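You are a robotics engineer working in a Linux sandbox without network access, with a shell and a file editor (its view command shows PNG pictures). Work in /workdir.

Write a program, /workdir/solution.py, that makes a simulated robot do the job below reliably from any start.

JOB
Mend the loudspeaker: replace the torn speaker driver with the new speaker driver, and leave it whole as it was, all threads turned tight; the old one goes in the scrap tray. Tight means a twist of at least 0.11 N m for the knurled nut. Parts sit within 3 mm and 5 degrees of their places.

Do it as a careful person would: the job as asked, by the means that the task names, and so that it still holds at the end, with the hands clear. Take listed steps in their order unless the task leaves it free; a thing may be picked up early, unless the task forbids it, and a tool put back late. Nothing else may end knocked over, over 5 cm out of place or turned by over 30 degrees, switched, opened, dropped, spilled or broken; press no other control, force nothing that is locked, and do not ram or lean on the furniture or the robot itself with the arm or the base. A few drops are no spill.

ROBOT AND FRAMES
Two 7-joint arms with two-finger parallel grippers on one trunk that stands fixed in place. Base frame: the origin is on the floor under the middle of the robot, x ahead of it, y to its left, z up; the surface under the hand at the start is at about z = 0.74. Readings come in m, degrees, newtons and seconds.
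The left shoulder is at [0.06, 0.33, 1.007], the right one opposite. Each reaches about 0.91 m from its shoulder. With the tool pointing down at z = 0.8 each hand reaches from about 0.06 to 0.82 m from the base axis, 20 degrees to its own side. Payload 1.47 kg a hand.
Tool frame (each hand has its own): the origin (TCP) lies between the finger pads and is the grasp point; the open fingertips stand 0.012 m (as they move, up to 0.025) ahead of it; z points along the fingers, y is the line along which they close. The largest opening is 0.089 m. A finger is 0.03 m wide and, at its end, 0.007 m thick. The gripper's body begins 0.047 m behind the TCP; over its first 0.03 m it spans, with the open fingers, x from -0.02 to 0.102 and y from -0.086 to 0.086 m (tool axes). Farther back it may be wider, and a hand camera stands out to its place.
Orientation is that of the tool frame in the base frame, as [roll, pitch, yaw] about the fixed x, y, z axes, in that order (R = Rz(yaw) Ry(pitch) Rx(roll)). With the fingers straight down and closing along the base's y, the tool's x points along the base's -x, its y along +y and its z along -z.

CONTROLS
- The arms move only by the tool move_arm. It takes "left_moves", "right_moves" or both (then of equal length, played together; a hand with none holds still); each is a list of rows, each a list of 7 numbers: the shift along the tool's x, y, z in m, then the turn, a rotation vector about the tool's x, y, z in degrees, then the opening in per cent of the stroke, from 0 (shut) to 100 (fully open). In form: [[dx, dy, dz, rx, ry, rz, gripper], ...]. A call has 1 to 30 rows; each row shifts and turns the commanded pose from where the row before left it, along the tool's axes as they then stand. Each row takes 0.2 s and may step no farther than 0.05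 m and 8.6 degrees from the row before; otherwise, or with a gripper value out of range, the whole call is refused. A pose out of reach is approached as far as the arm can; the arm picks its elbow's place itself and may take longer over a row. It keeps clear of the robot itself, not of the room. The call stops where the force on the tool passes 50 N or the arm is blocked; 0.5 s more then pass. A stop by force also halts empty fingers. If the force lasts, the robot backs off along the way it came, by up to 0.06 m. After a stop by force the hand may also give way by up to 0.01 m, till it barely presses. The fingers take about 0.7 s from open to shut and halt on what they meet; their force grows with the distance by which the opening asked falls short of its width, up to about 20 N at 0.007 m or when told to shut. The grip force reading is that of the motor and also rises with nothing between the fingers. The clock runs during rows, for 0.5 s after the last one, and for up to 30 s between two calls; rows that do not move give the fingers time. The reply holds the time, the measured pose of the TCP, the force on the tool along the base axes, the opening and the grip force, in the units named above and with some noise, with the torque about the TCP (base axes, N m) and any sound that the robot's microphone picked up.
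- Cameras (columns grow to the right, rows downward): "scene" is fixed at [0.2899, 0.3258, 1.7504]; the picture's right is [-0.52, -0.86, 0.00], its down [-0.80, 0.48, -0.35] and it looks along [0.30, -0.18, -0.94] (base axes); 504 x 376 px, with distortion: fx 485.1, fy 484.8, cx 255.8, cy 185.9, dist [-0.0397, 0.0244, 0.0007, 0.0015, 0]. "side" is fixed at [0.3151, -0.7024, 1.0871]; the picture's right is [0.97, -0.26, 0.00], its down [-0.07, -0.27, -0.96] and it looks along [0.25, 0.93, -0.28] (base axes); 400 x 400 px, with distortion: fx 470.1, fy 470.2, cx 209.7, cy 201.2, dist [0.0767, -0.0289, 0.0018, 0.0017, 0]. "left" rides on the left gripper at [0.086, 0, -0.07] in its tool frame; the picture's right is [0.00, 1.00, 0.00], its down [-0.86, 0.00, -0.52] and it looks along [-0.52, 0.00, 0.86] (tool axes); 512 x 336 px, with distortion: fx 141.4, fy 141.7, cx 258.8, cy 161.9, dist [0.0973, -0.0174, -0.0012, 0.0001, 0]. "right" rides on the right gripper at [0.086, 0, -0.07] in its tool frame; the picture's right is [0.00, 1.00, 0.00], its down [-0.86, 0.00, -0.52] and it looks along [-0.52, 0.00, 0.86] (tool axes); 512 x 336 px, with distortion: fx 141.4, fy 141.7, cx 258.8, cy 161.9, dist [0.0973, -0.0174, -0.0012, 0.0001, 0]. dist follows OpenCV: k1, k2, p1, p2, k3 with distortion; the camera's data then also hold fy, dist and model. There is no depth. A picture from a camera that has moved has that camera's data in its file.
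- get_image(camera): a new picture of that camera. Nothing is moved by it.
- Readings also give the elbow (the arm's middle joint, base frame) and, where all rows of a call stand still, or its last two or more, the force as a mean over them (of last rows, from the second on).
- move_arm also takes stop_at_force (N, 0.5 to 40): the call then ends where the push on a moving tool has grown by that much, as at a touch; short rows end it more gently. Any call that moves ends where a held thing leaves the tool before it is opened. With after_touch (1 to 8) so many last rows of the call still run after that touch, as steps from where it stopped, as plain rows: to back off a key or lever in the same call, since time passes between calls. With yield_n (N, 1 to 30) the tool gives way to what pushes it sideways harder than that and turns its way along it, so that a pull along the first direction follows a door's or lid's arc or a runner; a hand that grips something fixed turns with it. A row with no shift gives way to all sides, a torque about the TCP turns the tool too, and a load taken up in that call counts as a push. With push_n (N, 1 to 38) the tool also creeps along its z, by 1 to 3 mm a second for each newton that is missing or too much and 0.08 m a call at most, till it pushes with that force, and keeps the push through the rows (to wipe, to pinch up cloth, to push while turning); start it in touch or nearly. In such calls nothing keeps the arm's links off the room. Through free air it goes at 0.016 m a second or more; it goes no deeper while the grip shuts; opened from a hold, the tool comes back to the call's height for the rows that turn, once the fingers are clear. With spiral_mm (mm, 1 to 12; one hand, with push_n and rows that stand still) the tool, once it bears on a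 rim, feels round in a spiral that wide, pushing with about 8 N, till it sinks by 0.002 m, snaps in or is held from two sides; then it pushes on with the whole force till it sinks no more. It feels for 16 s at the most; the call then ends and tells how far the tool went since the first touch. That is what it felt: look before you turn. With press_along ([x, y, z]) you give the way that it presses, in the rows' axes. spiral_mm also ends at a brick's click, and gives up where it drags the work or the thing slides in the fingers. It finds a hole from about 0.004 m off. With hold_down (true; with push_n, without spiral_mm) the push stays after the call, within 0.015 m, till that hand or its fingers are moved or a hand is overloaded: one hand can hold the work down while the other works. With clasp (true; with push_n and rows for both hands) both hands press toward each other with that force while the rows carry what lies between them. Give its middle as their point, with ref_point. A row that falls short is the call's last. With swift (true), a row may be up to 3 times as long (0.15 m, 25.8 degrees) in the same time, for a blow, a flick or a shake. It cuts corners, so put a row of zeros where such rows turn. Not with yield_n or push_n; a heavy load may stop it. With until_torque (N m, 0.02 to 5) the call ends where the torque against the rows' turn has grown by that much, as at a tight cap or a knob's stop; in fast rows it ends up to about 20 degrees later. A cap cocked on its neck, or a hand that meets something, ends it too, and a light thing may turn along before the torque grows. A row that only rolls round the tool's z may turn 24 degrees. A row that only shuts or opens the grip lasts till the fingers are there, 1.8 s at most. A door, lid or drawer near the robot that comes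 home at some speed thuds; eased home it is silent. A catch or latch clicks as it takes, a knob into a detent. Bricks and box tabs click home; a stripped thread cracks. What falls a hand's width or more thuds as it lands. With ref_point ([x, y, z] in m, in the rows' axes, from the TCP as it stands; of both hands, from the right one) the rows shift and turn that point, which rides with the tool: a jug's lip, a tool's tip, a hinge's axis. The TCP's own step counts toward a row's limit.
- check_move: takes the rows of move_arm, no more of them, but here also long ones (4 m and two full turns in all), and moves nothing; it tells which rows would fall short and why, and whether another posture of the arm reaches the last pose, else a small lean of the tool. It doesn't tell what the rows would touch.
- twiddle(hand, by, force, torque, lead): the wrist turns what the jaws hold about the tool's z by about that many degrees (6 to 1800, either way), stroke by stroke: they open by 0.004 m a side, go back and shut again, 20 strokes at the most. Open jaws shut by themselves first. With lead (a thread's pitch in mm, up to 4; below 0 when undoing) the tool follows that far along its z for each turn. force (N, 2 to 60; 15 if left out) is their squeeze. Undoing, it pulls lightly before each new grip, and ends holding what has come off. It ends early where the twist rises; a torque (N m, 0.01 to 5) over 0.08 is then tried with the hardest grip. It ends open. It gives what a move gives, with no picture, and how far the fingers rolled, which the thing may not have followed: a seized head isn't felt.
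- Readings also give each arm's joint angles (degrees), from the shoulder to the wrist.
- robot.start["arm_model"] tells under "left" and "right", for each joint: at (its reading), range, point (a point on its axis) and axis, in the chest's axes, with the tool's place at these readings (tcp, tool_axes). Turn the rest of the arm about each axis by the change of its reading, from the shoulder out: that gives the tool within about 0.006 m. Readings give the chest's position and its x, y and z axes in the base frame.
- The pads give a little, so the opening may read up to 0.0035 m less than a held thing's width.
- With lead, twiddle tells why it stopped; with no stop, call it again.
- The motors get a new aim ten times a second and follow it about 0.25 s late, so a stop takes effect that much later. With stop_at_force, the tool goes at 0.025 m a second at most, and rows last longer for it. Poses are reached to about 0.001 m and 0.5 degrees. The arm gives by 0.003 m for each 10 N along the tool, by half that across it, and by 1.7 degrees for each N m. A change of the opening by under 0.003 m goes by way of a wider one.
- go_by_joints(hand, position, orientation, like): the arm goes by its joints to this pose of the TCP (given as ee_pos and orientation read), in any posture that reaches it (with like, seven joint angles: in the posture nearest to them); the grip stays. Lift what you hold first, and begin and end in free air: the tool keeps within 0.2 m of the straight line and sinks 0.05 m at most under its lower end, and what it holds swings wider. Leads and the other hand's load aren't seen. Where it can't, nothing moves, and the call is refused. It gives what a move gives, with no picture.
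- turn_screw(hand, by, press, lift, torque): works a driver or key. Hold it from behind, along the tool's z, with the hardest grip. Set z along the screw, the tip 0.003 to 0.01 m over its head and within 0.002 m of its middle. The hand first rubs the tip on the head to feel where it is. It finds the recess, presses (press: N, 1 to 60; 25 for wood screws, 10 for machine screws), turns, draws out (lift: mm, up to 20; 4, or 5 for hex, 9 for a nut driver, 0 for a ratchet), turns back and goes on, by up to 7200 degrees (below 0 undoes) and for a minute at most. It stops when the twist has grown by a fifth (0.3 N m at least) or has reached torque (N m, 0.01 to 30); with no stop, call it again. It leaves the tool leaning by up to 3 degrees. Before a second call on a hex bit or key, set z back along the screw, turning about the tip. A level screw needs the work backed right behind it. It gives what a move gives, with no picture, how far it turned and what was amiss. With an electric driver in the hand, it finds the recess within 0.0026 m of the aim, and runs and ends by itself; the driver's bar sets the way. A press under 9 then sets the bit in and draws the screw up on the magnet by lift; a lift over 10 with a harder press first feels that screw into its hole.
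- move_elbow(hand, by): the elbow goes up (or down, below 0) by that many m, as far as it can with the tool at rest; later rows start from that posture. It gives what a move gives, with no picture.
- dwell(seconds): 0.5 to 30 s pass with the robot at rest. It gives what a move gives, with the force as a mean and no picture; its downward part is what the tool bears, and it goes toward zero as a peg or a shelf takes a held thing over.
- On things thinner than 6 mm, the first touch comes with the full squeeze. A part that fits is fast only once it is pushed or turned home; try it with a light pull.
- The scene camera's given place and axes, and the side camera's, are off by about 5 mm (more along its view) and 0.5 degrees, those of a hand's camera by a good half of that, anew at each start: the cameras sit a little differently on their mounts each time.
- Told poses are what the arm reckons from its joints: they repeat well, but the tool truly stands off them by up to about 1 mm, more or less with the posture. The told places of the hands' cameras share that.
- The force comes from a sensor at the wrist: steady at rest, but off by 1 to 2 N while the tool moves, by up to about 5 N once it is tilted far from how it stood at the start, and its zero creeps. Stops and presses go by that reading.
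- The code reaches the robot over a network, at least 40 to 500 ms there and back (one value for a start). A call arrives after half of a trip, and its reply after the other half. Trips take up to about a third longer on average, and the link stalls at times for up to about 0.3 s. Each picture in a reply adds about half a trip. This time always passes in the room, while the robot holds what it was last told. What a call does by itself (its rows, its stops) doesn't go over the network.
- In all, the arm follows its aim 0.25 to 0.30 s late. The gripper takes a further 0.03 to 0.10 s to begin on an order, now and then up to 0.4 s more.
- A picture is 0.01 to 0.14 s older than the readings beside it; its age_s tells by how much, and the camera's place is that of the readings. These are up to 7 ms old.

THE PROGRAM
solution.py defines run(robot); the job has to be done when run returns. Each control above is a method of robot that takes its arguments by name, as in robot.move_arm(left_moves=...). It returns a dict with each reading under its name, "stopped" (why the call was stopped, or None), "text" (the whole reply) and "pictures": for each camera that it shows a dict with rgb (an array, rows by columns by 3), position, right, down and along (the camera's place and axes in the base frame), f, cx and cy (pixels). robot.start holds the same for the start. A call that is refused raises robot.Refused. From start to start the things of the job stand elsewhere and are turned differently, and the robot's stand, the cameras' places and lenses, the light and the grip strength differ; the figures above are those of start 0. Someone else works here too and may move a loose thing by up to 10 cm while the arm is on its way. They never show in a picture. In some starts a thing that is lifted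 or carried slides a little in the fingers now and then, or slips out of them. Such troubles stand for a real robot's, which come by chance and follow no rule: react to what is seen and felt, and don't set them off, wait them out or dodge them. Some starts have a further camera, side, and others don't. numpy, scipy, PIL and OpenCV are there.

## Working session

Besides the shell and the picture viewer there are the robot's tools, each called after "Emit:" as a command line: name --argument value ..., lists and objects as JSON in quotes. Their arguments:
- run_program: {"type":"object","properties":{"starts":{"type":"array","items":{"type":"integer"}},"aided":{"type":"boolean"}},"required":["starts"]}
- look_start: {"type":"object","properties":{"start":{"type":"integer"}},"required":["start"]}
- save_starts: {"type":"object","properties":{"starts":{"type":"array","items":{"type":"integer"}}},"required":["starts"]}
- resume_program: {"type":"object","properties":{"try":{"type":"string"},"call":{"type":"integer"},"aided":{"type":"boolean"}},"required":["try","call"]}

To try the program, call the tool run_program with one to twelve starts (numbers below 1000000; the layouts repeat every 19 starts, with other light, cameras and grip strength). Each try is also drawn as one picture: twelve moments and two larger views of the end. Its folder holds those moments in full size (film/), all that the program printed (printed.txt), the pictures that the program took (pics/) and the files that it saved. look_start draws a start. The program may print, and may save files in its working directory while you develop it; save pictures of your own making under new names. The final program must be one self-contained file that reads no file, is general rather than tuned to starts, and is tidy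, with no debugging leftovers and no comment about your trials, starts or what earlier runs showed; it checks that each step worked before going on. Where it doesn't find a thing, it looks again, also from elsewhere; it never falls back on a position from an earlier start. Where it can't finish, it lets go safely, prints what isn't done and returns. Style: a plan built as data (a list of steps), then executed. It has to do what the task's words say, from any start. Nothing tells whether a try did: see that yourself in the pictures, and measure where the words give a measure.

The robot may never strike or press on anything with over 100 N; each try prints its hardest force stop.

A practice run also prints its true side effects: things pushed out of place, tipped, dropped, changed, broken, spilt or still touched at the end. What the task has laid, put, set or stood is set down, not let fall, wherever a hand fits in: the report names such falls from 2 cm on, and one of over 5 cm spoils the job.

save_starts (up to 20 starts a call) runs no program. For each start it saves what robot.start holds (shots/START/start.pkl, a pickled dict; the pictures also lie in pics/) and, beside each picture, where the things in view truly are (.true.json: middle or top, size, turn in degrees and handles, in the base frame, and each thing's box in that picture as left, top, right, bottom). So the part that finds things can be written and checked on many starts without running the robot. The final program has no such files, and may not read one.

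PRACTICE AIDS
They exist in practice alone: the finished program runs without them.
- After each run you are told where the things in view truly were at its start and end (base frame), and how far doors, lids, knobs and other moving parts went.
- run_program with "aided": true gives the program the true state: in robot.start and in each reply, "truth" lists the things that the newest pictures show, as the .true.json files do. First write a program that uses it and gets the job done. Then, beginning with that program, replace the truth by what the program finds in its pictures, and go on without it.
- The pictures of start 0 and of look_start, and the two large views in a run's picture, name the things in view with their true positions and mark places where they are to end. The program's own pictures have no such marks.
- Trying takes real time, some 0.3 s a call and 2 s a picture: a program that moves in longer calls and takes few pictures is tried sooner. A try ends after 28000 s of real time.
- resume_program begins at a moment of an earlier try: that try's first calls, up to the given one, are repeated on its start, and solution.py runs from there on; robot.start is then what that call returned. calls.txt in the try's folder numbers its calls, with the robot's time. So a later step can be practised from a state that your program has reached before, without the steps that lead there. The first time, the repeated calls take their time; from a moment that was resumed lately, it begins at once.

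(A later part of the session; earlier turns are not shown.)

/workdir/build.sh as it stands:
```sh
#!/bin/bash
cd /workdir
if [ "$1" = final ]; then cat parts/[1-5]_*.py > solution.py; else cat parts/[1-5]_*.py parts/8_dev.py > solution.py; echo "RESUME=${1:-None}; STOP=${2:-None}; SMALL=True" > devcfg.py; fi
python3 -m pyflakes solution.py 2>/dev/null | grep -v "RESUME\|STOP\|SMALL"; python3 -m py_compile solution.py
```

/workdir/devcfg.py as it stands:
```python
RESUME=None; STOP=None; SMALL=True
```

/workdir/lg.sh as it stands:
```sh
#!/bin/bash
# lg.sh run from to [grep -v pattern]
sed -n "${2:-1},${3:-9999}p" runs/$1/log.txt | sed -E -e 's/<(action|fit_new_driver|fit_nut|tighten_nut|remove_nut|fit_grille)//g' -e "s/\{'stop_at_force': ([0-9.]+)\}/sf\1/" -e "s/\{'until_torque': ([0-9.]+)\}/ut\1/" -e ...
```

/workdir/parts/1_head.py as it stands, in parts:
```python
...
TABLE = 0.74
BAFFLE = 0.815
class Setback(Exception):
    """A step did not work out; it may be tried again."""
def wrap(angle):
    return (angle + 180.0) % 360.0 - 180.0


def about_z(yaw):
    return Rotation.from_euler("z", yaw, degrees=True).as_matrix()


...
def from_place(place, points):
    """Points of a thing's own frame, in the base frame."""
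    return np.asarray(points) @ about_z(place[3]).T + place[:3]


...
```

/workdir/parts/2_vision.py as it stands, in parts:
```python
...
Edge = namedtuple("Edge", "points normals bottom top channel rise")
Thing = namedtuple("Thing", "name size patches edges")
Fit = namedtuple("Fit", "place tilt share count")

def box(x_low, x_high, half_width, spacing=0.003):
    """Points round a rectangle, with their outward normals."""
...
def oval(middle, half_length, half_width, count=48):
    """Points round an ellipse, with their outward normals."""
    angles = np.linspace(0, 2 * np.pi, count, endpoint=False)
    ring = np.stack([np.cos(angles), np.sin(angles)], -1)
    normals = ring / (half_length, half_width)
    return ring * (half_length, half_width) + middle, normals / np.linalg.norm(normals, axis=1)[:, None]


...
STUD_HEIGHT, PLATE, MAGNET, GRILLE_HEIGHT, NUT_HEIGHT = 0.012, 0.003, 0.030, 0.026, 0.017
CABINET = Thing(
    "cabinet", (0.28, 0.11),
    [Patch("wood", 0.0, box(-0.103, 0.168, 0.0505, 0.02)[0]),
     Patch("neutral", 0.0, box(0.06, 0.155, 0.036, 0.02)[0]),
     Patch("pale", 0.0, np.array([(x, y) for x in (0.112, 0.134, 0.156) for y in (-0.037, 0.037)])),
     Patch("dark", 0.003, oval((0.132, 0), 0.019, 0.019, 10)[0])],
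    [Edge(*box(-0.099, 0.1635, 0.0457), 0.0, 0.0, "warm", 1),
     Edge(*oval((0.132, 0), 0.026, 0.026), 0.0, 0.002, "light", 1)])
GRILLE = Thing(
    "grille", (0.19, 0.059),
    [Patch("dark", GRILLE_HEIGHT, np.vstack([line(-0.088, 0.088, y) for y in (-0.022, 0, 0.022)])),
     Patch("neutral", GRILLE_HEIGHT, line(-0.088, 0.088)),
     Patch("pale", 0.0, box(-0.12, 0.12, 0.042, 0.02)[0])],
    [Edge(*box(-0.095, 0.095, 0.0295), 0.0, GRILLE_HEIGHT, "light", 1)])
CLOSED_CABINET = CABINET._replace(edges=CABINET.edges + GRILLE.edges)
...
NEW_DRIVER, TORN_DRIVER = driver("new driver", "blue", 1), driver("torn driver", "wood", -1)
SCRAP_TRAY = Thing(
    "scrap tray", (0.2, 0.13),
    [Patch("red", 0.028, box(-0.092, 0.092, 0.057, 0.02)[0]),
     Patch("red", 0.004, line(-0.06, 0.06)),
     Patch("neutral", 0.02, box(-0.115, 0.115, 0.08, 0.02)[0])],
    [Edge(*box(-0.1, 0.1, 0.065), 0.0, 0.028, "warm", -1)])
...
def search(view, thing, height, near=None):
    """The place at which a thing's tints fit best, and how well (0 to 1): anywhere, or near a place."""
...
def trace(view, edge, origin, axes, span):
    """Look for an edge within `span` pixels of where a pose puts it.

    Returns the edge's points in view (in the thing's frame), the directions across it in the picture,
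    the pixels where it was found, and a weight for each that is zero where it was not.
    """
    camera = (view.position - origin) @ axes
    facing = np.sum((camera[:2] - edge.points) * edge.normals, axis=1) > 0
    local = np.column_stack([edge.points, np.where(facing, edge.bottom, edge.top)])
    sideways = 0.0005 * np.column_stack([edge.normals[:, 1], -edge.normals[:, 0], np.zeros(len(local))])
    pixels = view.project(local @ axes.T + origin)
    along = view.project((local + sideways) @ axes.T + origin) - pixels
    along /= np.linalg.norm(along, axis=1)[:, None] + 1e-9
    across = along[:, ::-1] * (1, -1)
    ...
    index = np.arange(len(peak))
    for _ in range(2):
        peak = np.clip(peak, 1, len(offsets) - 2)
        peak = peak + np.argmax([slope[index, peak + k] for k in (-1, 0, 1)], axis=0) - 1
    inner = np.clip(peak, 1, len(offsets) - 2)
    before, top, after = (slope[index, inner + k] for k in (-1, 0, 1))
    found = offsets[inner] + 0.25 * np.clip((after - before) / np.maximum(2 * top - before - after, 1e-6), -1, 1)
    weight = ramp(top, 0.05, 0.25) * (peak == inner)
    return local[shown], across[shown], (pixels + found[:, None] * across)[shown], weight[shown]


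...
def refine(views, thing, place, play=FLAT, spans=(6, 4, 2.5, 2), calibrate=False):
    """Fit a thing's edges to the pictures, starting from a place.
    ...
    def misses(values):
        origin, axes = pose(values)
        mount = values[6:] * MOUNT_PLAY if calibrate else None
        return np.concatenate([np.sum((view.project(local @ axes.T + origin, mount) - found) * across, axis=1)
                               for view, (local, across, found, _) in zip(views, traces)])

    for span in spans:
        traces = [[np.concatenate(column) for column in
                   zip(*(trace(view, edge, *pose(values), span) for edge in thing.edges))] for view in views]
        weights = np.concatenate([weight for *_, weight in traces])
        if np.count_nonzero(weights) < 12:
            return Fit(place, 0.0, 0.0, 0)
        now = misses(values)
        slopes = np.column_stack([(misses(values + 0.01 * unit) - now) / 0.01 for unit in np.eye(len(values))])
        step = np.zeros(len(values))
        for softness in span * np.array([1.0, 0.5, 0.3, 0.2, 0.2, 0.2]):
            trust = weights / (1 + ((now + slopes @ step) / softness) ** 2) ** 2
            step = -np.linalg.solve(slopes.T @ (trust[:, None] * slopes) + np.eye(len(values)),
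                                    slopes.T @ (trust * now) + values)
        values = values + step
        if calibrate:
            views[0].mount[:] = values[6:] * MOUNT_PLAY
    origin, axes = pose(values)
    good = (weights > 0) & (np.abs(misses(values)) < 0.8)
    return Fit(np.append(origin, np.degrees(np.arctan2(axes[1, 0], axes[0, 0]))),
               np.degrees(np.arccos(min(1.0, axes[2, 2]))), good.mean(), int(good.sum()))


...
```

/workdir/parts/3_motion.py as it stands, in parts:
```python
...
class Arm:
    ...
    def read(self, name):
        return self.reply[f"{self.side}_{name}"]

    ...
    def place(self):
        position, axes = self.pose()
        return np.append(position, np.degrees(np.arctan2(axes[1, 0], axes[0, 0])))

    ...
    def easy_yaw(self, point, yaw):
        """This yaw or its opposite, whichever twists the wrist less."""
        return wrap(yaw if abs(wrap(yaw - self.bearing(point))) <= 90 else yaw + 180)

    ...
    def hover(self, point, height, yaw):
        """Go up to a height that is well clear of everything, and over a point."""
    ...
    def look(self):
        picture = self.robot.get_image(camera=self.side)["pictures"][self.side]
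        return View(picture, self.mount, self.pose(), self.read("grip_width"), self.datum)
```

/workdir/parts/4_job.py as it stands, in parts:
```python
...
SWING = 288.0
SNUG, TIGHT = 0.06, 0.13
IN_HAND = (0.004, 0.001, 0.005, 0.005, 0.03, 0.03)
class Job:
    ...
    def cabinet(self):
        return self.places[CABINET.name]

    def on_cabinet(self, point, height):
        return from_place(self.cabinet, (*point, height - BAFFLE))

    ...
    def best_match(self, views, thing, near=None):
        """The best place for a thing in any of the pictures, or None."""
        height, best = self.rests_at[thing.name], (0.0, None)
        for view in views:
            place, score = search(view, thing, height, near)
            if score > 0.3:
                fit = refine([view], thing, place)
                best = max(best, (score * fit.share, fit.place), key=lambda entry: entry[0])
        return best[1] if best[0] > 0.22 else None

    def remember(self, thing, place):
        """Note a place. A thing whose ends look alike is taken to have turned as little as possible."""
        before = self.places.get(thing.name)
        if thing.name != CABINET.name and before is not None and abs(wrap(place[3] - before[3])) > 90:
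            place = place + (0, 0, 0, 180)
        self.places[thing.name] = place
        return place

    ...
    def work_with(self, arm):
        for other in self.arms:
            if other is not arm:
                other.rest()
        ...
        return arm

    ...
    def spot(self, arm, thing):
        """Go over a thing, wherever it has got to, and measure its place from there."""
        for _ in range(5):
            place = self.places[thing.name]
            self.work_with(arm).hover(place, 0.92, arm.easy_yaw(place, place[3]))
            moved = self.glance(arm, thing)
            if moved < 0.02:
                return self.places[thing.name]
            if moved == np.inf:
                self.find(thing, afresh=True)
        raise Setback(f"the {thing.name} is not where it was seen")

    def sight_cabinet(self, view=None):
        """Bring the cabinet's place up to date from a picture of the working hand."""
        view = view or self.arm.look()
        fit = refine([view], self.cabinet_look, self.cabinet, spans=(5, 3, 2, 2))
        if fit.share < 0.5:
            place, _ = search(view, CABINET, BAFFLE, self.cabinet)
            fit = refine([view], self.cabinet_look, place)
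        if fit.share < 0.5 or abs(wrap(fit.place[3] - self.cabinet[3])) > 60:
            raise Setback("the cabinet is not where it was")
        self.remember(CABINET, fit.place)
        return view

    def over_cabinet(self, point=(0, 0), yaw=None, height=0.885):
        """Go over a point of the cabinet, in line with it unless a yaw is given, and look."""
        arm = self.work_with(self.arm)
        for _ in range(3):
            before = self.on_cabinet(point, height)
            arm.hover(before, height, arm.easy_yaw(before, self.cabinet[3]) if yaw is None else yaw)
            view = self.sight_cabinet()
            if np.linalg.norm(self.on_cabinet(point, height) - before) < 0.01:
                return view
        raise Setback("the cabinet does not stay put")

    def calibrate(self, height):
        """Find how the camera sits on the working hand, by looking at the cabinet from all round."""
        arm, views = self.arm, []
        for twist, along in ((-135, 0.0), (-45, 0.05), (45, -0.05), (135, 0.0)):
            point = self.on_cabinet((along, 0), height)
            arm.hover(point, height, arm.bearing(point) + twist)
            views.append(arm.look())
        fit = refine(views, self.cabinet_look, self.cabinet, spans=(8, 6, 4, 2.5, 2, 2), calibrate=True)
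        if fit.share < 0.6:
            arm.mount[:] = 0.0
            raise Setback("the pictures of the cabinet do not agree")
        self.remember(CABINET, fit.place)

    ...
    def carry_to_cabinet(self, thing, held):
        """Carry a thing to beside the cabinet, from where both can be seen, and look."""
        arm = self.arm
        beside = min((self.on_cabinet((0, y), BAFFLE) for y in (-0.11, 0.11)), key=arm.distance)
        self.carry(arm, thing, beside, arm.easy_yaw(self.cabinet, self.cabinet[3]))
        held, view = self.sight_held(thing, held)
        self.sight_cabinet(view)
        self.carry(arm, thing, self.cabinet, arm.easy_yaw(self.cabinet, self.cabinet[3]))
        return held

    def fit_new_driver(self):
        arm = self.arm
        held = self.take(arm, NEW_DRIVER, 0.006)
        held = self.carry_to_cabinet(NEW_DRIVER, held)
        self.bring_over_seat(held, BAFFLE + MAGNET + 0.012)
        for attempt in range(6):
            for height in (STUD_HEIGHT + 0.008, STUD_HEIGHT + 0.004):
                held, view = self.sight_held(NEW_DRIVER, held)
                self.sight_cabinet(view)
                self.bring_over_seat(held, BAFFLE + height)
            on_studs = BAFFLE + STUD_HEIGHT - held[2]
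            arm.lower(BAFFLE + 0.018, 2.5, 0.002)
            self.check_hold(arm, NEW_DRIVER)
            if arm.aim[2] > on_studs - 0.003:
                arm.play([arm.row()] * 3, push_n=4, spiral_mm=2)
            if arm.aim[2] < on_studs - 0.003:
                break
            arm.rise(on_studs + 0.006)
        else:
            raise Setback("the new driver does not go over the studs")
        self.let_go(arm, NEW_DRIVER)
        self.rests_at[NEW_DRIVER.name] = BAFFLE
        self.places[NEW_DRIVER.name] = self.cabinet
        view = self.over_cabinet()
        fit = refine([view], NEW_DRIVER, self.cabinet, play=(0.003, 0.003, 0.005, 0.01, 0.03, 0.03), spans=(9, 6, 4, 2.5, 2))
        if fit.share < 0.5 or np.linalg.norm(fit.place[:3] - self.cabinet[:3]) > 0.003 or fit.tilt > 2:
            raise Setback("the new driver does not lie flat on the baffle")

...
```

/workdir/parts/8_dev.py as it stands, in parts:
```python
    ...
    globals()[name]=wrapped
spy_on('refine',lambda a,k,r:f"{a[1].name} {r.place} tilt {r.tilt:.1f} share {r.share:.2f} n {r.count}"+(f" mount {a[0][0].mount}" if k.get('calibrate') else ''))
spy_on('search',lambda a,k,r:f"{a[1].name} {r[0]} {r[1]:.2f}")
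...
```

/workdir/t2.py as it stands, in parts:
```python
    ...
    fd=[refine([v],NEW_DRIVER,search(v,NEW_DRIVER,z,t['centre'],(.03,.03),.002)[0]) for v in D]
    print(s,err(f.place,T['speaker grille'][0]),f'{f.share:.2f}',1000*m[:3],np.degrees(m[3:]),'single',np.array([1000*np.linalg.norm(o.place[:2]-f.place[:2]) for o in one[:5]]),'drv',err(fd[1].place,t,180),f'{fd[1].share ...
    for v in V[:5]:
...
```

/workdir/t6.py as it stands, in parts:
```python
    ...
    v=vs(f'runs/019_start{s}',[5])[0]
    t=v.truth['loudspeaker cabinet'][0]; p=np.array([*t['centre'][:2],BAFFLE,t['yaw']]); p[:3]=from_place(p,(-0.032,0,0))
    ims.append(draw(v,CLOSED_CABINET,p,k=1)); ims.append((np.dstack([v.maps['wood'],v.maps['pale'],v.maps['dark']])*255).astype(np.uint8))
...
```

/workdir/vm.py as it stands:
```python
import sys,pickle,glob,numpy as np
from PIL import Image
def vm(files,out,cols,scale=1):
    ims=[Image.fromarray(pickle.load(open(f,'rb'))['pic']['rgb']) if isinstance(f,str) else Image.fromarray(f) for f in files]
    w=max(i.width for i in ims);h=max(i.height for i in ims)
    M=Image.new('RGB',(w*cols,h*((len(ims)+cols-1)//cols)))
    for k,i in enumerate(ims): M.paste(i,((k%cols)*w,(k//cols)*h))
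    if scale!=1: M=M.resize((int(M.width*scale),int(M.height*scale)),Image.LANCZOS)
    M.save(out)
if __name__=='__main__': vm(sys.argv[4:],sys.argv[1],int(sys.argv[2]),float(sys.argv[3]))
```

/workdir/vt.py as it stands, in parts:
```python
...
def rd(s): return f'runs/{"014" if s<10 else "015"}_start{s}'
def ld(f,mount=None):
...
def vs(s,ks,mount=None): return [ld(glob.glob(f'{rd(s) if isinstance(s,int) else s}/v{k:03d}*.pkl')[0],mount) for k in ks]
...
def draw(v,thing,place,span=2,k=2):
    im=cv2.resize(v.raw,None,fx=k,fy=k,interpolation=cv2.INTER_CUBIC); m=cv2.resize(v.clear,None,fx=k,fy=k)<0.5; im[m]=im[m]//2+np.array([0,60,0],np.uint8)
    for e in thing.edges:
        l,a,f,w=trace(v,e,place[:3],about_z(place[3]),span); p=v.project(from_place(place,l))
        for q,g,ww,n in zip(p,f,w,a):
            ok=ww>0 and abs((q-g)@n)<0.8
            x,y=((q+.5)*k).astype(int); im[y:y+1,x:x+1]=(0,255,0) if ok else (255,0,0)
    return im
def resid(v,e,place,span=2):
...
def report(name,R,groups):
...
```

View /workdir/my/a.png

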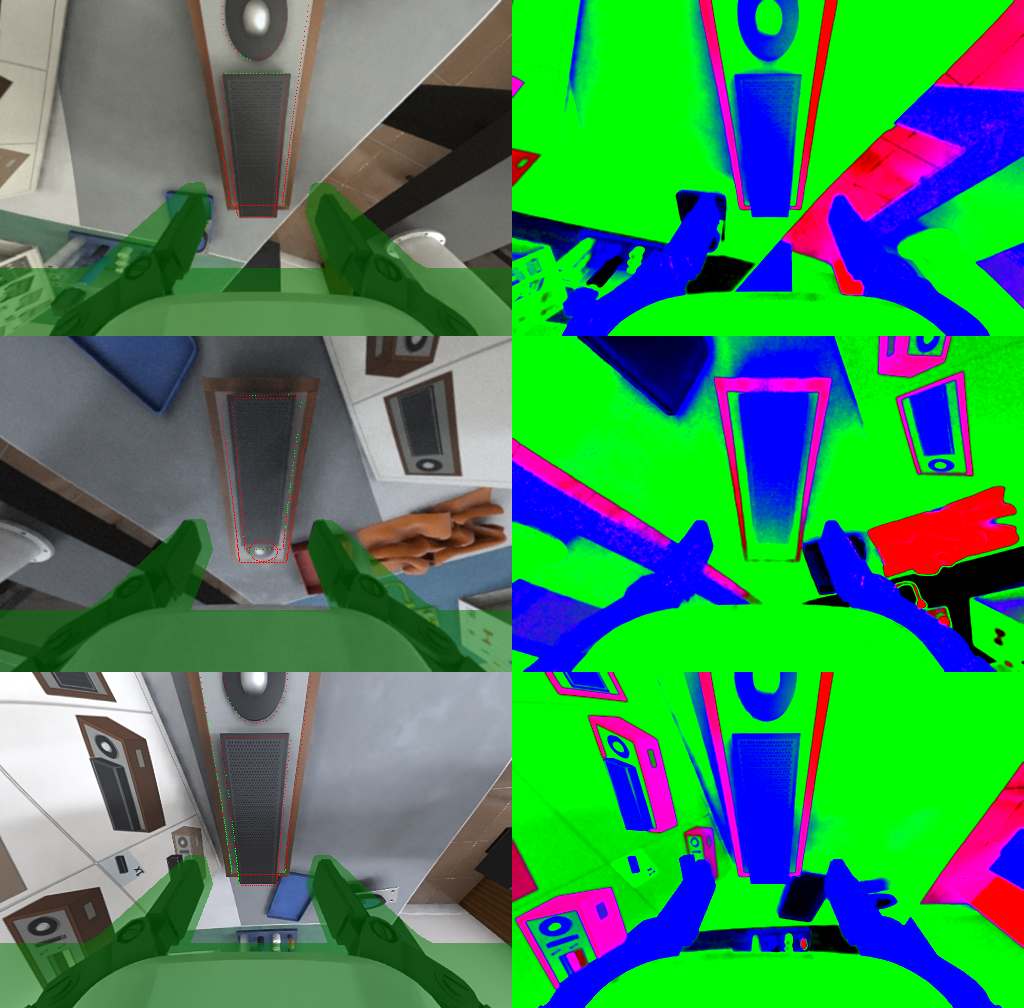

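```bash
cd /workdir && python3 - <<'E'
s=open('parts/2_vision.py').read()
s=s.replace('''    Returns the edge's points in view (in the thing's frame), the directions across it in the picture,
    the pixels where it was found, and a weight for each that is zero where it was not.
''','''    Returns the edge's points in view (in the thing's frame), the directions across it in the picture, the
    pixels where it was found, a weight that is zero where it was not, and which points are on the thing's ends.
''')
s=s.replace("    return local[shown], across[shown], (pixels + found[:, None] * across)[shown], weight[shown]\n",
"    endwise = np.abs(edge.normals[:, 0]) > 0.7\n    return [column[shown] for column in (local, across, pixels + found[:, None] * across, weight, endwise)]\n")
s=s.replace("for view, (local, across, found, _) in zip(views, traces)])","for view, (local, across, found, *_) in zip(views, traces)])")
s=s.replace("        weights = np.concatenate([weight for *_, weight in traces])\n","        weights, endwise = (np.concatenate([columns[k] for columns in traces]) for k in (3, 4))\n")
s=s.replace("            return Fit(place, 0.0, 0.0, 0)","            return Fit(place, 0.0, 0.0)")
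s=s.replace('''    return Fit(np.append(origin, np.degrees(np.arctan2(axes[1, 0], axes[0, 0]))),
               np.degrees(np.arccos(min(1.0, axes[2, 2]))), good.mean(), int(good.sum()))''','''    share = min(np.sum(good & group) / (np.sum(group) + 1) for group in (endwise, ~endwise))
    return Fit(np.append(origin, np.degrees(np.arctan2(axes[1, 0], axes[0, 0]))),
               np.degrees(np.arccos(min(1.0, axes[2, 2]))), share)''')
s=s.replace('"place tilt share count"','"place tilt share"')
open('parts/2_vision.py','w').write(s)
s=open('parts/8_dev.py').read()
s=s.replace(" n {r.count}","")
open('parts/8_dev.py','w').write(s)
s=open('vt.py').read()
s=s.replace("l,a,f,w=trace","l,a,f,w,_=trace")
open('vt.py','w').write(s)
E
cat > t5.py <<'E'
from vt import *
def cab(v):
    t=v.truth['loudspeaker cabinet'][0]; p=np.array([*t['centre'][:2],BAFFLE,t['yaw']]); p[:3]=from_place(p,(-0.032,0,0)); return p
RG={}; RC={}
for s in range(19):
    m=np.zeros(6); V=vs(s,[5,6,7,8],m); p=cab(V[0])
    f=refine(V,CLOSED_CABINET,p,spans=(8,6,4,2.5,2,2),calibrate=True)
    out=[]
    for v in V:
        w=ld(glob.glob(f'{rd(s)}/v{5+V.index(v):03d}*')[0],np.zeros(6))
        q,sc=search(w,CABINET,BAFFLE,p+(0.03,0.04,0,13)); g=refine([w],CABINET,q)
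        out.append(f"{np.abs(wrap(2*(np.degrees(np.arctan2(v.tool[1][1,0],v.tool[1][0,0]))-p[3]))/2):.0f}: {sc:.2f} {g.share:.2f} {1000*np.linalg.norm((g.place-f.place)[:2]):.0f}")
    print(s,f'{f.share:.2f}',' | '.join(out))
    for v in V+vs(s,[9],m):
        RG.setdefault(0,[]).append(resid(v,GRILLE.edges[0],f.place,3))
        for k in (0,1): RC.setdefault(k,[]).append(resid(v,CABINET.edges[k],f.place,3))
report('grille',np.vstack(RG[0]),G); report('baffle',np.vstack(RC[0]),G); report('tweeter',np.vstack(RC[1]),G)
R=np.vstack(RG[0]); 
for nm,mm in (('x',np.abs(R[:,2])>.8),('y',np.abs(R[:,3])>.8)):
    for lo,hi in zip([-2,-1,-.6,-.3,-.15,-.05,0,.05,.15,.3,.6,1,1.4],[-1,-.6,-.3,-.15,-.05,0,.05,.15,.3,.6,1,1.4,3]):
        r=R[mm&(R[:,4]>.3)&(R[:,1]>=lo)&(R[:,1]<hi)]
        if len(r)>10: print(nm,lo,hi,len(r),np.percentile(r[:,0],[25,50,75]))
E
python3 t5.py
```

```text
0 0.60 26: 0.47 0.10 57 | 64: 0.32 0.18 63 | 26: 0.27 0.05 95 | 64: 0.36 0.14 29
1 0.57 52: 0.86 0.72 1 | 39: 0.56 0.64 2 | 52: 0.33 0.02 28 | 38: 0.32 0.08 36
2 0.64 58: 0.90 0.64 3 | 32: 0.38 0.36 2 | 57: 0.23 0.00 30 | 32: 0.47 0.80 2
3 0.63 18: 0.51 0.14 92 | 72: 0.29 0.10 48 | 17: 0.41 0.05 93 | 72: 0.28 0.04 33
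4 0.50 40: 0.59 0.48 4 | 50: 0.38 0.45 6 | 40: 0.30 0.09 38 | 50: 0.35 0.09 3
5 0.45 45: 0.79 0.64 4 | 45: 0.41 0.70 3 | 44: 0.32 0.04 17 | 45: 0.45 0.03 31
6 0.61 19: 0.51 0.12 62 | 71: 0.31 0.09 55 | 19: 0.37 0.02 134 | 71: 0.31 0.44 6
7 0.58 23: 0.50 0.09 64 | 67: 0.25 0.01 104 | 23: 0.37 0.06 32 | 67: 0.32 0.00 34
8 0.69 82: 0.83 0.56 3 | 9: 0.40 0.03 61 | 81: 0.74 0.54 6 | 8: 0.91 0.39 4
9 0.60 49: 0.82 0.71 5 | 41: 0.33 0.08 68 | 49: 0.26 0.50 8 | 41: 0.33 0.06 40
10 0.61 70: 0.85 0.71 5 | 20: 0.38 0.43 4 | 70: 0.42 0.54 4 | 20: 0.83 0.78 4
11 0.69 77: 0.74 0.53 1 | 13: 0.46 0.07 34 | 77: 0.78 0.63 2 | 13: 0.83 0.84 1
12 0.63 57: 0.87 0.64 3 | 33: 0.28 0.07 93 | 57: 0.27 0.04 33 | 33: 0.38 0.11 45
13 0.57 44: 0.82 0.71 1 | 47: 0.39 0.70 1 | 43: 0.33 0.07 31 | 47: 0.41 0.55 4
14 0.53 53: 0.68 0.43 3 | 37: 0.27 0.15 111 | 53: 0.32 0.08 20 | 37: 0.43 0.18 38
15 0.72 84: 0.83 0.53 2 | 6: 0.45 0.07 36 | 84: 0.76 0.63 4 | 7: 0.92 0.34 2
16 0.62 68: 0.39 0.48 2 | 22: 0.55 0.52 1 | 69: 0.78 0.64 1 | 21: 0.64 0.80 2
17 0.65 83: 0.75 0.54 2 | 6: 0.53 0.13 59 | 83: 0.57 0.59 4 | 7: 0.84 0.36 1
18 0.54 52: 0.79 0.66 0 | 38: 0.36 0.14 94 | 52: 0.27 0.04 27 | 39: 0.33 0.06 37
grille x+ away n=1318 offset 0.53 height -0.07 slope range 0.1 1.1 mean 0.53 sd px 0.45
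grille x- away n=1240 offset 0.33 height 0.10 slope range 0.0 1.6 mean 0.42 sd px 0.41
grille y face n=3477 offset -0.29 height -1.49 slope range -0.3 -0.0 mean 0.02 sd px 0.23
grille y away n=7171 offset 0.06 height -0.27 slope range 0.0 0.7 mean -0.05 sd px 0.21
baffle x+ away n=1406 offset 0.06 height -0.11 slope range 0.5 1.4 mean -0.02 sd px 0.16
baffle x- away n=914 offset -0.11 height 0.34 slope range 0.1 1.3 mean 0.04 sd px 0.43
baffle y face n=4494 offset -0.16 height -0.82 slope range -0.2 -0.0 mean -0.04 sd px 0.20
baffle y away n=10897 offset -0.15 height 0.48 slope range 0.0 0.7 mean 0.03 sd px 0.26
tweeter x+ away n=440 offset 0.36 height -0.36 slope range 0.3 1.3 mean 0.08 sd px 0.30
tweeter x- face n=500 offset 0.37 height 0.36 slope range -0.8 -0.0 mean 0.31 sd px 0.33
tweeter y face n=403 offset 0.02 height -0.28 slope range -0.7 -0.0 mean 0.07 sd px 0.20
tweeter y away n=745 offset 0.18 height 0.06 slope range 0.0 1.0 mean 0.14 sd px 0.29
x 0 0.05 19 [0.03 0.07 0.13]
x 0.05 0.15 701 [0.27 0.49 0.71]
x 0.15 0.3 355 [0.28 0.54 0.77]
x 0.3 0.6 328 [0.26 0.54 1.89]
x 0.6 1 365 [0.1  0.38 0.78]
x 1 1.4 445 [-0.15  0.33  1.05]
x 1.4 3 345 [0.06 0.69 1.29]
y -0.6 -0.3 250 [-0.2  -0.03  0.17]
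y -0.3 -0.15 2174 [-0.07  0.08  0.3 ]
y -0.15 -0.05 716 [-1.33 -0.11  0.09]
y -0.05 0 337 [-0.79 -0.44 -0.12]
y 0 0.05 252 [0.04 0.15 0.44]
y 0.05 0.15 416 [-0.22 -0.04  0.15]
y 0.15 0.3 2753 [-0.22 -0.02  0.2 ]
y 0.3 0.6 2454 [-0.25 -0.1   0.01]
y 0.6 1 1296 [-0.24 -0.    0.27]
```

```bash
cd /workdir && cat > t7.py <<'E'
from vt import *
from multiprocessing import Pool
def one(s):
    V=vs(s,[1,2,3,4]); T={}
    for v in V: T.update(v.truth)
    out=[]
    for th,nm,h in ((CABINET,'loudspeaker cabinet',BAFFLE),(NEW_DRIVER,'new speaker driver',0.772),(SCRAP_TRAY,'scrap tray',TABLE)):
        t=T[nm][0]; p=np.array([*t['centre'][:2],h,t['yaw']])
        if th is CABINET: p[:3]=from_place(p,(-0.032,0,0))
        o=[]
        for v in V:
            q,sc=search(v,th,h)
            if sc>0.25:
                f=refine([v],th,q); e=1000*np.linalg.norm((f.place-p)[:2])
                o.append(f"{'' if e<16 else 'X'}{sc:.2f}/{f.share:.2f}/{e:.0f}")
        out.append(' '.join(o))
    return f"{s} "+' | '.join(out)
with Pool(6) as P: print('\n'.join(P.map(one,range(19))))
E
nproc; time python3 t7.py
```

```text
2
0 0.84/0.90/4 X0.30/0.07/476 1.00/0.64/5 | 0.75/0.75/7 0.92/0.75/5 0.96/0.93/3 | 0.98/0.49/7 X0.28/0.54/52 1.00/0.47/9
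1 0.57/0.64/2 X0.31/0.03/512 0.94/0.64/3 | 0.72/0.79/4 0.91/0.81/4 0.84/0.86/4 | 0.92/0.92/4 X0.25/0.27/47 0.92/0.54/6
2 0.87/0.76/3 X0.27/0.01/406 0.92/0.98/12 | 0.80/0.78/3 0.96/0.86/3 0.94/0.75/12 | 1.00/0.50/3 1.00/0.60/13
3 0.80/0.82/1 X0.26/0.03/439 0.98/0.82/13 | X0.33/0.26/206 0.96/0.80/3 0.96/0.89/8 | 0.83/0.37/5 0.41/0.90/2 X0.97/0.48/17
4 0.81/0.64/5 X0.41/0.51/63 0.92/0.67/1 | 0.58/0.68/9 0.92/0.72/5 0.94/0.83/6 | 0.91/0.96/3 0.32/0.57/2 1.00/0.90/5
5 0.79/0.82/1 X0.29/0.65/65 0.91/0.82/9 | 0.57/0.80/0 0.95/0.90/1 0.94/0.94/9 | 0.75/0.57/1 0.60/0.95/1 1.00/0.47/7
6 0.84/0.58/3 0.93/0.99/12 | 0.45/0.76/3 0.91/0.76/1 0.96/0.95/12 | 0.94/0.48/5 X0.28/0.06/47 X1.00/0.74/16
7 0.68/0.73/4 X0.32/0.16/66 0.91/0.64/6 | 0.94/0.79/3 0.96/0.91/7 | 0.41/0.67/0 0.64/0.50/2 1.00/0.50/9
8 0.63/0.72/0 X0.40/0.54/66 0.98/0.99/9 | 0.58/0.78/6 0.82/0.78/4 0.96/0.90/8 | 0.50/0.47/1 0.64/0.90/1 0.97/0.49/10
9 0.80/0.76/7 X0.26/0.05/364 0.88/0.78/10 | 0.54/0.72/10 0.93/0.89/9 0.94/0.86/9 | 1.00/0.50/2 1.00/0.92/14
10 0.72/0.79/5 X0.28/0.01/441 0.96/0.55/6 | 0.91/0.67/5 X0.34/0.10/263 0.76/0.71/8 | 1.00/0.76/2 1.00/0.47/4
11 0.73/0.65/3 X0.26/0.04/512 0.99/0.64/8 | 0.65/0.81/5 0.96/0.83/4 0.98/0.85/3 | 1.00/0.48/4 1.00/0.48/5
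12 0.90/0.72/3 X0.32/0.06/390 0.91/0.78/11 | 0.72/0.69/2 0.97/0.75/1 0.94/0.83/12 | 1.00/0.91/3 1.00/0.99/10
13 0.86/0.88/0 X0.30/0.08/447 0.89/0.87/10 | 0.61/0.70/1 0.91/0.84/1 0.95/0.92/10 | 0.89/0.93/1 0.93/0.49/13
14 0.76/0.65/3 X0.28/0.04/399 0.78/0.79/10 | X0.32/0.26/175 0.94/0.86/5 0.89/0.76/16 | 1.00/0.51/1 1.00/0.79/5
15 0.67/0.71/2 0.86/0.99/8 | 0.46/0.80/3 0.93/0.84/1 0.94/0.91/8 | 0.99/0.65/6 X0.29/0.00/43 1.00/0.99/10
16 0.92/0.77/2 X0.28/0.02/410 0.92/0.64/9 | X0.37/0.22/198 0.98/0.88/1 0.94/0.72/11 | 1.00/0.97/4 1.00/0.50/8
17 0.84/0.74/1 X0.32/0.10/201 0.91/0.99/8 | X0.30/0.15/24 0.99/0.83/2 0.96/0.88/5 | 0.86/0.49/7 0.35/0.80/2 1.00/0.98/7
18 X0.45/0.13/382 X0.68/0.49/65 0.89/0.77/7 | 0.75/0.83/3 0.54/0.90/2 0.96/0.88/8 | 1.00/0.48/2 1.00/0.95/10
real	0m27.955s
user	0m50.928s
sys	0m3.831s
```

```bash
cd /workdir && python3 - <<'E'
s=open('parts/2_vision.py').read()
s=s.replace("Edge(*box(-0.095, 0.095, 0.0295), 0.0, GRILLE_HEIGHT","Edge(*box(-0.0954, 0.0954, 0.0295), 0.0, GRILLE_HEIGHT")
s=s.replace("Edge(*oval((0.132, 0), 0.026, 0.026)","Edge(*oval((0.132, 0), 0.0262, 0.0262)")
open('parts/2_vision.py','w').write(s)
s=open('parts/4_job.py').read()
s=s.replace('''            if score > 0.3:
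                fit = refine([view], thing, place)
                best = max(best, (score * fit.share, fit.place), key=lambda entry: entry[0])
        return best[1] if best[0] > 0.22 else None
''','''            fit = refine([view], thing, place)
            if score > 0.3 and fit.share > SEEN and score * fit.share > best[0]:
                best = (score * fit.share, fit.place)
        return best[1]
''')
s=s.replace('''            self.work_with(arm).hover(place, 0.92, arm.easy_yaw(place, place[3]))
''','''            yaw = arm.easy_yaw(place, place[3] + 90)
            self.work_with(arm).hover(place[:3] - about_z(yaw) @ (0.04, 0, 0), max(0.92, place[2] + 0.15), yaw)
''')
a=s.index("    def sight_cabinet("); b=s.index("    def calibrate(")
s=s[:a]+'''    def sight_cabinet(self, view):
        """Bring the cabinet's place up to date from a close picture. Returns whether it is still there."""
        fit = refine([view], self.cabinet_look, self.cabinet, spans=(5, 3, 2, 2))
        if fit.share > SEEN:
            self.remember(CABINET, fit.place)
        return fit.share > SEEN

    def over_cabinet(self, point=(0, 0), yaw=None, height=0.885):
        """Go over a point of the cabinet, in line with it unless a yaw is given, and look."""
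        arm = self.work_with(self.arm)
        target = self.on_cabinet(point, height)
        arm.hover(target, height, arm.easy_yaw(target, self.cabinet[3]) if yaw is None else yaw)
        view = arm.look()
        if not self.sight_cabinet(view):
            raise Setback("the cabinet is not where it was")
        return view

'''+s[b:]
s=s.replace("if fit.share < 0.6:\n            arm.mount","if fit.share < SEEN:\n            arm.mount")
s=s.replace("        if fit.share < 0.5:\n            raise Setback(f\"the {thing.name} does not sit","        if fit.share < SEEN:\n            raise Setback(f\"the {thing.name} does not sit")
s=s.replace("if fit.share < 0.5 or np.linalg","if fit.share < SEEN or np.linalg")
s=s.replace("        self.sight_cabinet(view)\n        self.carry","        if not self.sight_cabinet(view):\n            raise Setback(\"the cabinet is not where it was\")\n        self.carry")
s=s.replace("                self.sight_cabinet(view)\n","                if not self.sight_cabinet(view):\n                    raise Setback(\"the cabinet is not where it was\")\n")
s=s.replace("            self.sight_cabinet()\n","            self.sight_cabinet(arm.look())\n")
s=s.replace("SNUG, TIGHT","SEEN = 0.3\nSNUG, TIGHT")
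open('parts/4_job.py','w').write(s)
E
grep -n "sight_cabinet()" parts/4_job.py; ./build.sh
```

```text
(no output)
```

Emit:
run_program --starts '[0,3,8,10]' --aided true

```text
start 0: the program ran to its end; ended at 147 s after 97 calls; force stops 0; side effects: none; picture: runs/020_start0/film.png
truly, at the start (base frame, m): loudspeaker cabinet middle [0.588, 0.153, 0.783], turned -124.0 degrees; new speaker driver middle [0.548, 0.477, 0.765], turned 170.0 degrees; speaker grille middle [0.606, 0.18, 0.828], turned -124.0 degrees; speaker scrap top [0.593, -0.145, 0.744], turned -104.0 degrees; spares tray middle [0.562, 0.416, 0.747], turned -80.0 degrees; scrap tray middle [0.593, -0.145, 0.754], turned -104.0 degrees
truly, at the end (base frame, m): loudspeaker cabinet middle [0.588, 0.153, 0.783], turned -124.0 degrees; new speaker driver middle [0.548, 0.477, 0.765], turned 170.0 degrees; speaker grille middle [0.606, 0.18, 0.828], turned -124.0 degrees; speaker scrap top [0.593, -0.145, 0.744], turned -104.0 degrees; loudspeaker leaflet middle [0.846, 0.255, 0.873], turned -86.0 degrees; spares tray middle [0.562, 0.416, 0.747], turned -80.0 degrees; scrap tray middle [0.593, -0.145, 0.754], turned -104.0 degrees; screen cloth middle [0.809, -0.172, 0.753], its own corners [[0.691, -0.276, 0.741], [0.902, -0.276, 0.741], [0.919, -0.079, 0.744], [0.701, -0.074, 0.742]], 43% lying open
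Could not take the grille off: the grille does not stay put.

start 3: the program ran to its end; ended at 164 s after 93 calls; force stops 0; side effects: none; picture: runs/020_start3/film.png
truly, at the start (base frame, m): loudspeaker cabinet middle [0.616, 0.158, 0.783], turned -132.0 degrees; new speaker driver middle [0.771, 0.427, 0.761], turned 99.0 degrees; speaker grille middle [0.638, 0.182, 0.828], turned -132.0 degrees; speaker scrap top [0.617, -0.114, 0.744], turned -107.0 degrees; scrap tray middle [0.617, -0.114, 0.754], turned -107.0 degrees; spares tray middle [0.613, 0.468, 0.747], turned -96.0 degrees
truly, at the end (base frame, m): loudspeaker cabinet middle [0.616, 0.158, 0.783], turned -132.0 degrees; new speaker driver middle [0.771, 0.427, 0.761], turned 99.0 degrees; speaker grille middle [0.638, 0.182, 0.828], turned -132.0 degrees; speaker scrap top [0.617, -0.114, 0.744], turned -107.0 degrees
Could not find the loudspeaker, the new driver and the scrap tray: the cabinet is not where it was seen.

start 8: the program ran to its end; ended at 82 s after 65 calls; force stops 0; side effects: none; picture: runs/020_start8/film.png
truly, at the start (base frame, m): loudspeaker cabinet middle [0.587, 0.216, 0.783], turned -63.0 degrees; new speaker driver middle [0.587, 0.535, 0.765], turned -75.0 degrees; speaker grille middle [0.572, 0.244, 0.828], turned -63.0 degrees; speaker scrap top [0.601, -0.059, 0.744], turned -89.0 degrees; scrap tray middle [0.601, -0.059, 0.754], turned -89.0 degrees; spares tray middle [0.621, 0.519, 0.747], turned -73.0 degrees
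truly, at the end (base frame, m): loudspeaker cabinet middle [0.587, 0.216, 0.783], turned -63.0 degrees; new speaker driver middle [0.587, 0.535, 0.765], turned -75.0 degrees; speaker grille middle [0.572, 0.244, 0.828], turned -63.0 degrees; speaker scrap top [0.601, -0.059, 0.744], turned -89.0 degrees; spares tray middle [0.621, 0.519, 0.747], turned -73.0 degrees; scrap tray middle [0.601, -0.059, 0.754], turned -89.0 degrees; loudspeaker leaflet middle [0.961, 0.333, 0.873], turned -104.0 degrees
Could not take the grille off: the grille does not stay put.

start 10: the program ran to its end; ended at 1088 s after 571 calls; force stops 0; side effects: speaker nut is still touched; picture: runs/020_start10/film.png
truly, at the start (base frame, m): loudspeaker cabinet middle [0.628, 0.125, 0.783], turned -82.0 degrees; new speaker driver middle [0.486, 0.212, 0.761], turned -86.0 degrees; speaker grille middle [0.623, 0.157, 0.828], turned -82.0 degrees; speaker scrap top [0.574, -0.201, 0.744], turned -113.0 degrees; spares tray middle [0.567, 0.416, 0.747], turned -118.0 degrees; scrap tray middle [0.574, -0.201, 0.754], turned -113.0 degrees
truly, at the end (base frame, m): loudspeaker cabinet middle [0.622, 0.125, 0.783], turned -81.0 degrees; new speaker driver middle [0.617, 0.156, 0.806], turned -81.0 degrees; knurled nut middle [0.591, 0.216, 0.826], turned 159.0 degrees; knurled nut middle [0.624, 0.221, 0.826], turned 81.0 degrees; knurled nut middle [0.61, 0.093, 0.826], turned -120.0 degrees; knurled nut middle [0.644, 0.098, 0.826], turned -114.0 degrees; speaker grille middle [0.455, -0.003, 0.753], turned -79.0 degrees; torn speaker driver middle [0.577, -0.199, 0.765], turned -114.0 degrees; speaker scrap top [0.574, -0.201, 0.744], turned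 -113.0 degrees; loudspeaker leaflet middle [0.837, 0.127, 0.873], turned -94.0 degrees; scrap tray middle [0.574, -0.201, 0.754], turned -113.0 degrees; spares tray middle [0.567, 0.416, 0.747], turned -118.0 degrees; screen cloth middle [0.859, -0.222, 0.753], its own corners [[0.741, -0.326, 0.741], [0.952, -0.326, 0.741], [0.969, -0.129, 0.744], [0.751, -0.124, 0.742]], 43% lying open
Could not turn nut 3 tight: the nut does not come tight.
```

```bash
cd /workdir && for s in 0 8; do ./lg.sh 020_start$s 1 300 | awk '/===== 1 /,/xxx/' | grep "search\|refine" | head -8; done; echo; ./lg.sh 020_start3 | grep "search cab\|refine cab\|PIC" | sed -n 5,24p; ./lg.sh 020_start10 | awk '/===== 17 /,/xxx/' | grep "=====\|turn_nut" | cut -c1-140
```

```text
 search grille [ 0.6054 0.1808 0.815 -124.2869] 0.69
 refine grille [ 0.6055 0.1803 0.815 -124.3965] tilt 0.0 share 0.60
 search grille [ 0.6175 0.1983 0.815 -124.3965] 0.58
 refine grille [ 0.6149 0.1943 0.815 -124.2513] tilt 0.0 share 0.31
 search grille [ 0.6239 0.2063 0.815 -124.2513] 0.65
 refine grille [ 0.6208 0.203 0.815 -124.1944] tilt 0.0 share 0.13
 search grille [ 0.328 0.2 0.815 -84. ] 0.47
 refine grille [ 0.3172 0.2 0.815 -90.1031] tilt 0.0 share 0.00
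 search grille [ 0.5752 0.2382 0.815 -63.0929] 0.74
 refine grille [ 0.5732 0.2408 0.815 -63.1527] tilt 0.0 share 0.50
 search grille [ 0.5642 0.2588 0.815 -63.1527] 0.71
 refine grille [ 0.5634 0.2575 0.815 -63.0839] tilt 0.0 share 0.51
 search grille [ 0.5754 0.2365 0.815 -63.0839] 0.73
 refine grille [ 0.5721 0.2428 0.815 -63.09 ] tilt 0.0 share 0.44
 search grille [ 0.5661 0.2548 0.815 -63.09 ] 0.72
 refine grille [ 0.5652 0.2539 0.815 -63.0909] tilt 0.0 share 0.46

 search cabinet [ 0.292 -0.432 0.815 120. ] 0.17
 refine cabinet [ 0.2925 -0.4264 0.815 119.878 ] tilt 0.0 share 0.06
 search cabinet [ 0.64 0.184 0.815 -132. ] 0.80
 refine cabinet [ 0.6389 0.1817 0.815 -131.9594] tilt 0.0 share 0.81
 search cabinet [ 0.256 0.372 0.815 -100. ] 0.26
 refine cabinet [ 0.2495 0.3704 0.815 -93.5762] tilt 0.0 share 0.02
 search cabinet [ 0.644 0.192 0.815 -132. ] 0.97
 refine cabinet [ 0.6457 0.1916 0.815 -131.5043] tilt 0.0 share 0.79
17 PIC 5 left glance<spot<get_bearings
 search cabinet [ 0.6697 0.2186 0.815 -131.5043] 0.34
 refine cabinet [ 0.672 0.2182 0.815 -132.0126] tilt 0.0 share 0.09
21 PIC 6 right survey<find<spot
24 PIC 7 left survey<find<spot
26 PIC 8 left survey<find<spot
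28 PIC 9 scene survey<find<spot
 search cabinet [ 0.636 0.18 0.815 -132. ] 0.47
 refine cabinet [ 0.636 0.1809 0.815 -131.6964] tilt 0.0 share 0.55
 search cabinet [ 0.64 0.18 0.815 -132. ] 0.89
 refine cabinet [ 0.6392 0.178 0.815 -132.0591] tilt 0.0 share 0.71
 search cabinet [ 0.64 0.176 0.815 -132. ] 0.30
===== 17 turn nut 1 tight after call 511
522 974.1 l turn_nut [0.6445,0.0972,0.855] [122.1] F [1.1,1.11,-0.14] w 0.0141 21.9 
523 978.1 l turn_nut [0.6442,0.098,0.8547] [-12.8] F [-0.7,2.6,-0.2] w 0.0136 22.0 
524 981.3 l turn_nut [0.6443,0.0978,0.8542] [122.2] F [1.8,1.5,-0.1] w 0.0136 21.6 
525 987.7 l turn_nut ut0.13 [0.6436,0.0973,0.8544] [38.1] F [-0.2,0.9,0.1] w 0.0131 21.8 row 23 the torque grew by the amount asked 
===== 18 turn nut 2 tight after call 527
538 1001.6 l turn_nut [0.5916,0.2144,0.854] [131.7] F [1.14,1.7,-0.07] w 0.0136 22.6 
539 1005.6 l turn_nut [0.5911,0.2151,0.8531] [-3.3] F [0.1,2.8,0.0] w 0.0131 22.1 
540 1009.2 l turn_nut [0.5912,0.2146,0.8535] [132.0] F [0.8,1.8,0.1] w 0.0131 22.1 
541 1012.8 l turn_nut ut0.13 [0.5908,0.2132,0.8537] [86.6] F [-0.6,1.0,0.0] w 0.0131 21.9 row 13 the torque grew by the amount asked 
===== 19 turn nut 3 tight after call 543
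554 1026.3 l turn_nut [0.6101,0.0931,0.8549] [120.6] F [0.65,0.99,-0.17] w 0.0136 22.2 
555 1030.3 l turn_nut [0.6096,0.0931,0.8548] [-14.5] F [-0.8,3.0,0.0] w 0.0141 22.3 
556 1033.3 l turn_nut [0.61,0.093,0.8546] [121.0] F [1.3,2.2,-0.2] w 0.0136 21.9 
557 1039.7 l turn_nut ut0.13 [0.6099,0.0928,0.8547] [31.1] F [0.3,2.3,0.5] w 0.0136 22.6 
558 1042.5 l turn_nut [0.6103,0.0926,0.8547] [120.8] F [1.1,0.5,0.1] w 0.0136 21.8 
559 1046.5 l turn_nut [0.6097,0.0927,0.8547] [-14.3] F [0.8,2.4,0.0] w 0.0136 21.5 
560 1049.5 l turn_nut [0.6103,0.0923,0.8544] [121.1] F [2.4,0.9,-0.1] w 0.0136 21.8 
561 1056.0 l turn_nut ut0.13 [0.6094,0.0926,0.8546] [31.1] F [0.0,0.5,0.0] w 0.0136 22.2 
562 1058.6 l turn_nut [0.61,0.0927,0.8545] [121.1] F [1.6,2.2,0.0] w 0.0136 21.6 
563 1062.6 l turn_nut [0.6097,0.0928,0.8545] [-14.2] F [0.3,0.8,-0.2] w 0.0136 21.5 
564 1065.6 l turn_nut [0.6102,0.0921,0.855] [121.1] F [1.9,0.4,0.7] w 0.0136 21.7 
565 1072.0 l turn_nut ut0.13 [0.6095,0.0925,0.855] [31.0] F [-0.2,0.5,0.2] w 0.0136 21.8 
566 1074.8 l turn_nut [0.6098,0.0929,0.8545] [121.1] F [0.6,0.8,0.1] w 0.0136 22.0 
567 1078.8 l turn_nut [0.6097,0.0927,0.8546] [-13.9] F [-0.1,2.1,0.4] w 0.0136 22.2 
568 1081.8 l turn_nut [0.6098,0.0926,0.8544] [121.2] F [0.2,0.6,-0.2] w 0.0136 21.6 
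569 1088.0 l turn_nut ut0.13 [0.6096,0.0927,0.8544] [31.2] F [0.2,1.9,0.0] w 0.0131 22.0 
```

```bash
cd /workdir && python3 vm.py my/a.png 3 1.1 runs/020_start3/v005_left.pkl runs/020_start0/v010_left.pkl runs/020_start0/v011_left.pkl runs/020_start8/v005_left.pkl runs/020_start8/v010_left.pkl runs/020_start8/v011_left.pkl
```

```text
(no output)
```

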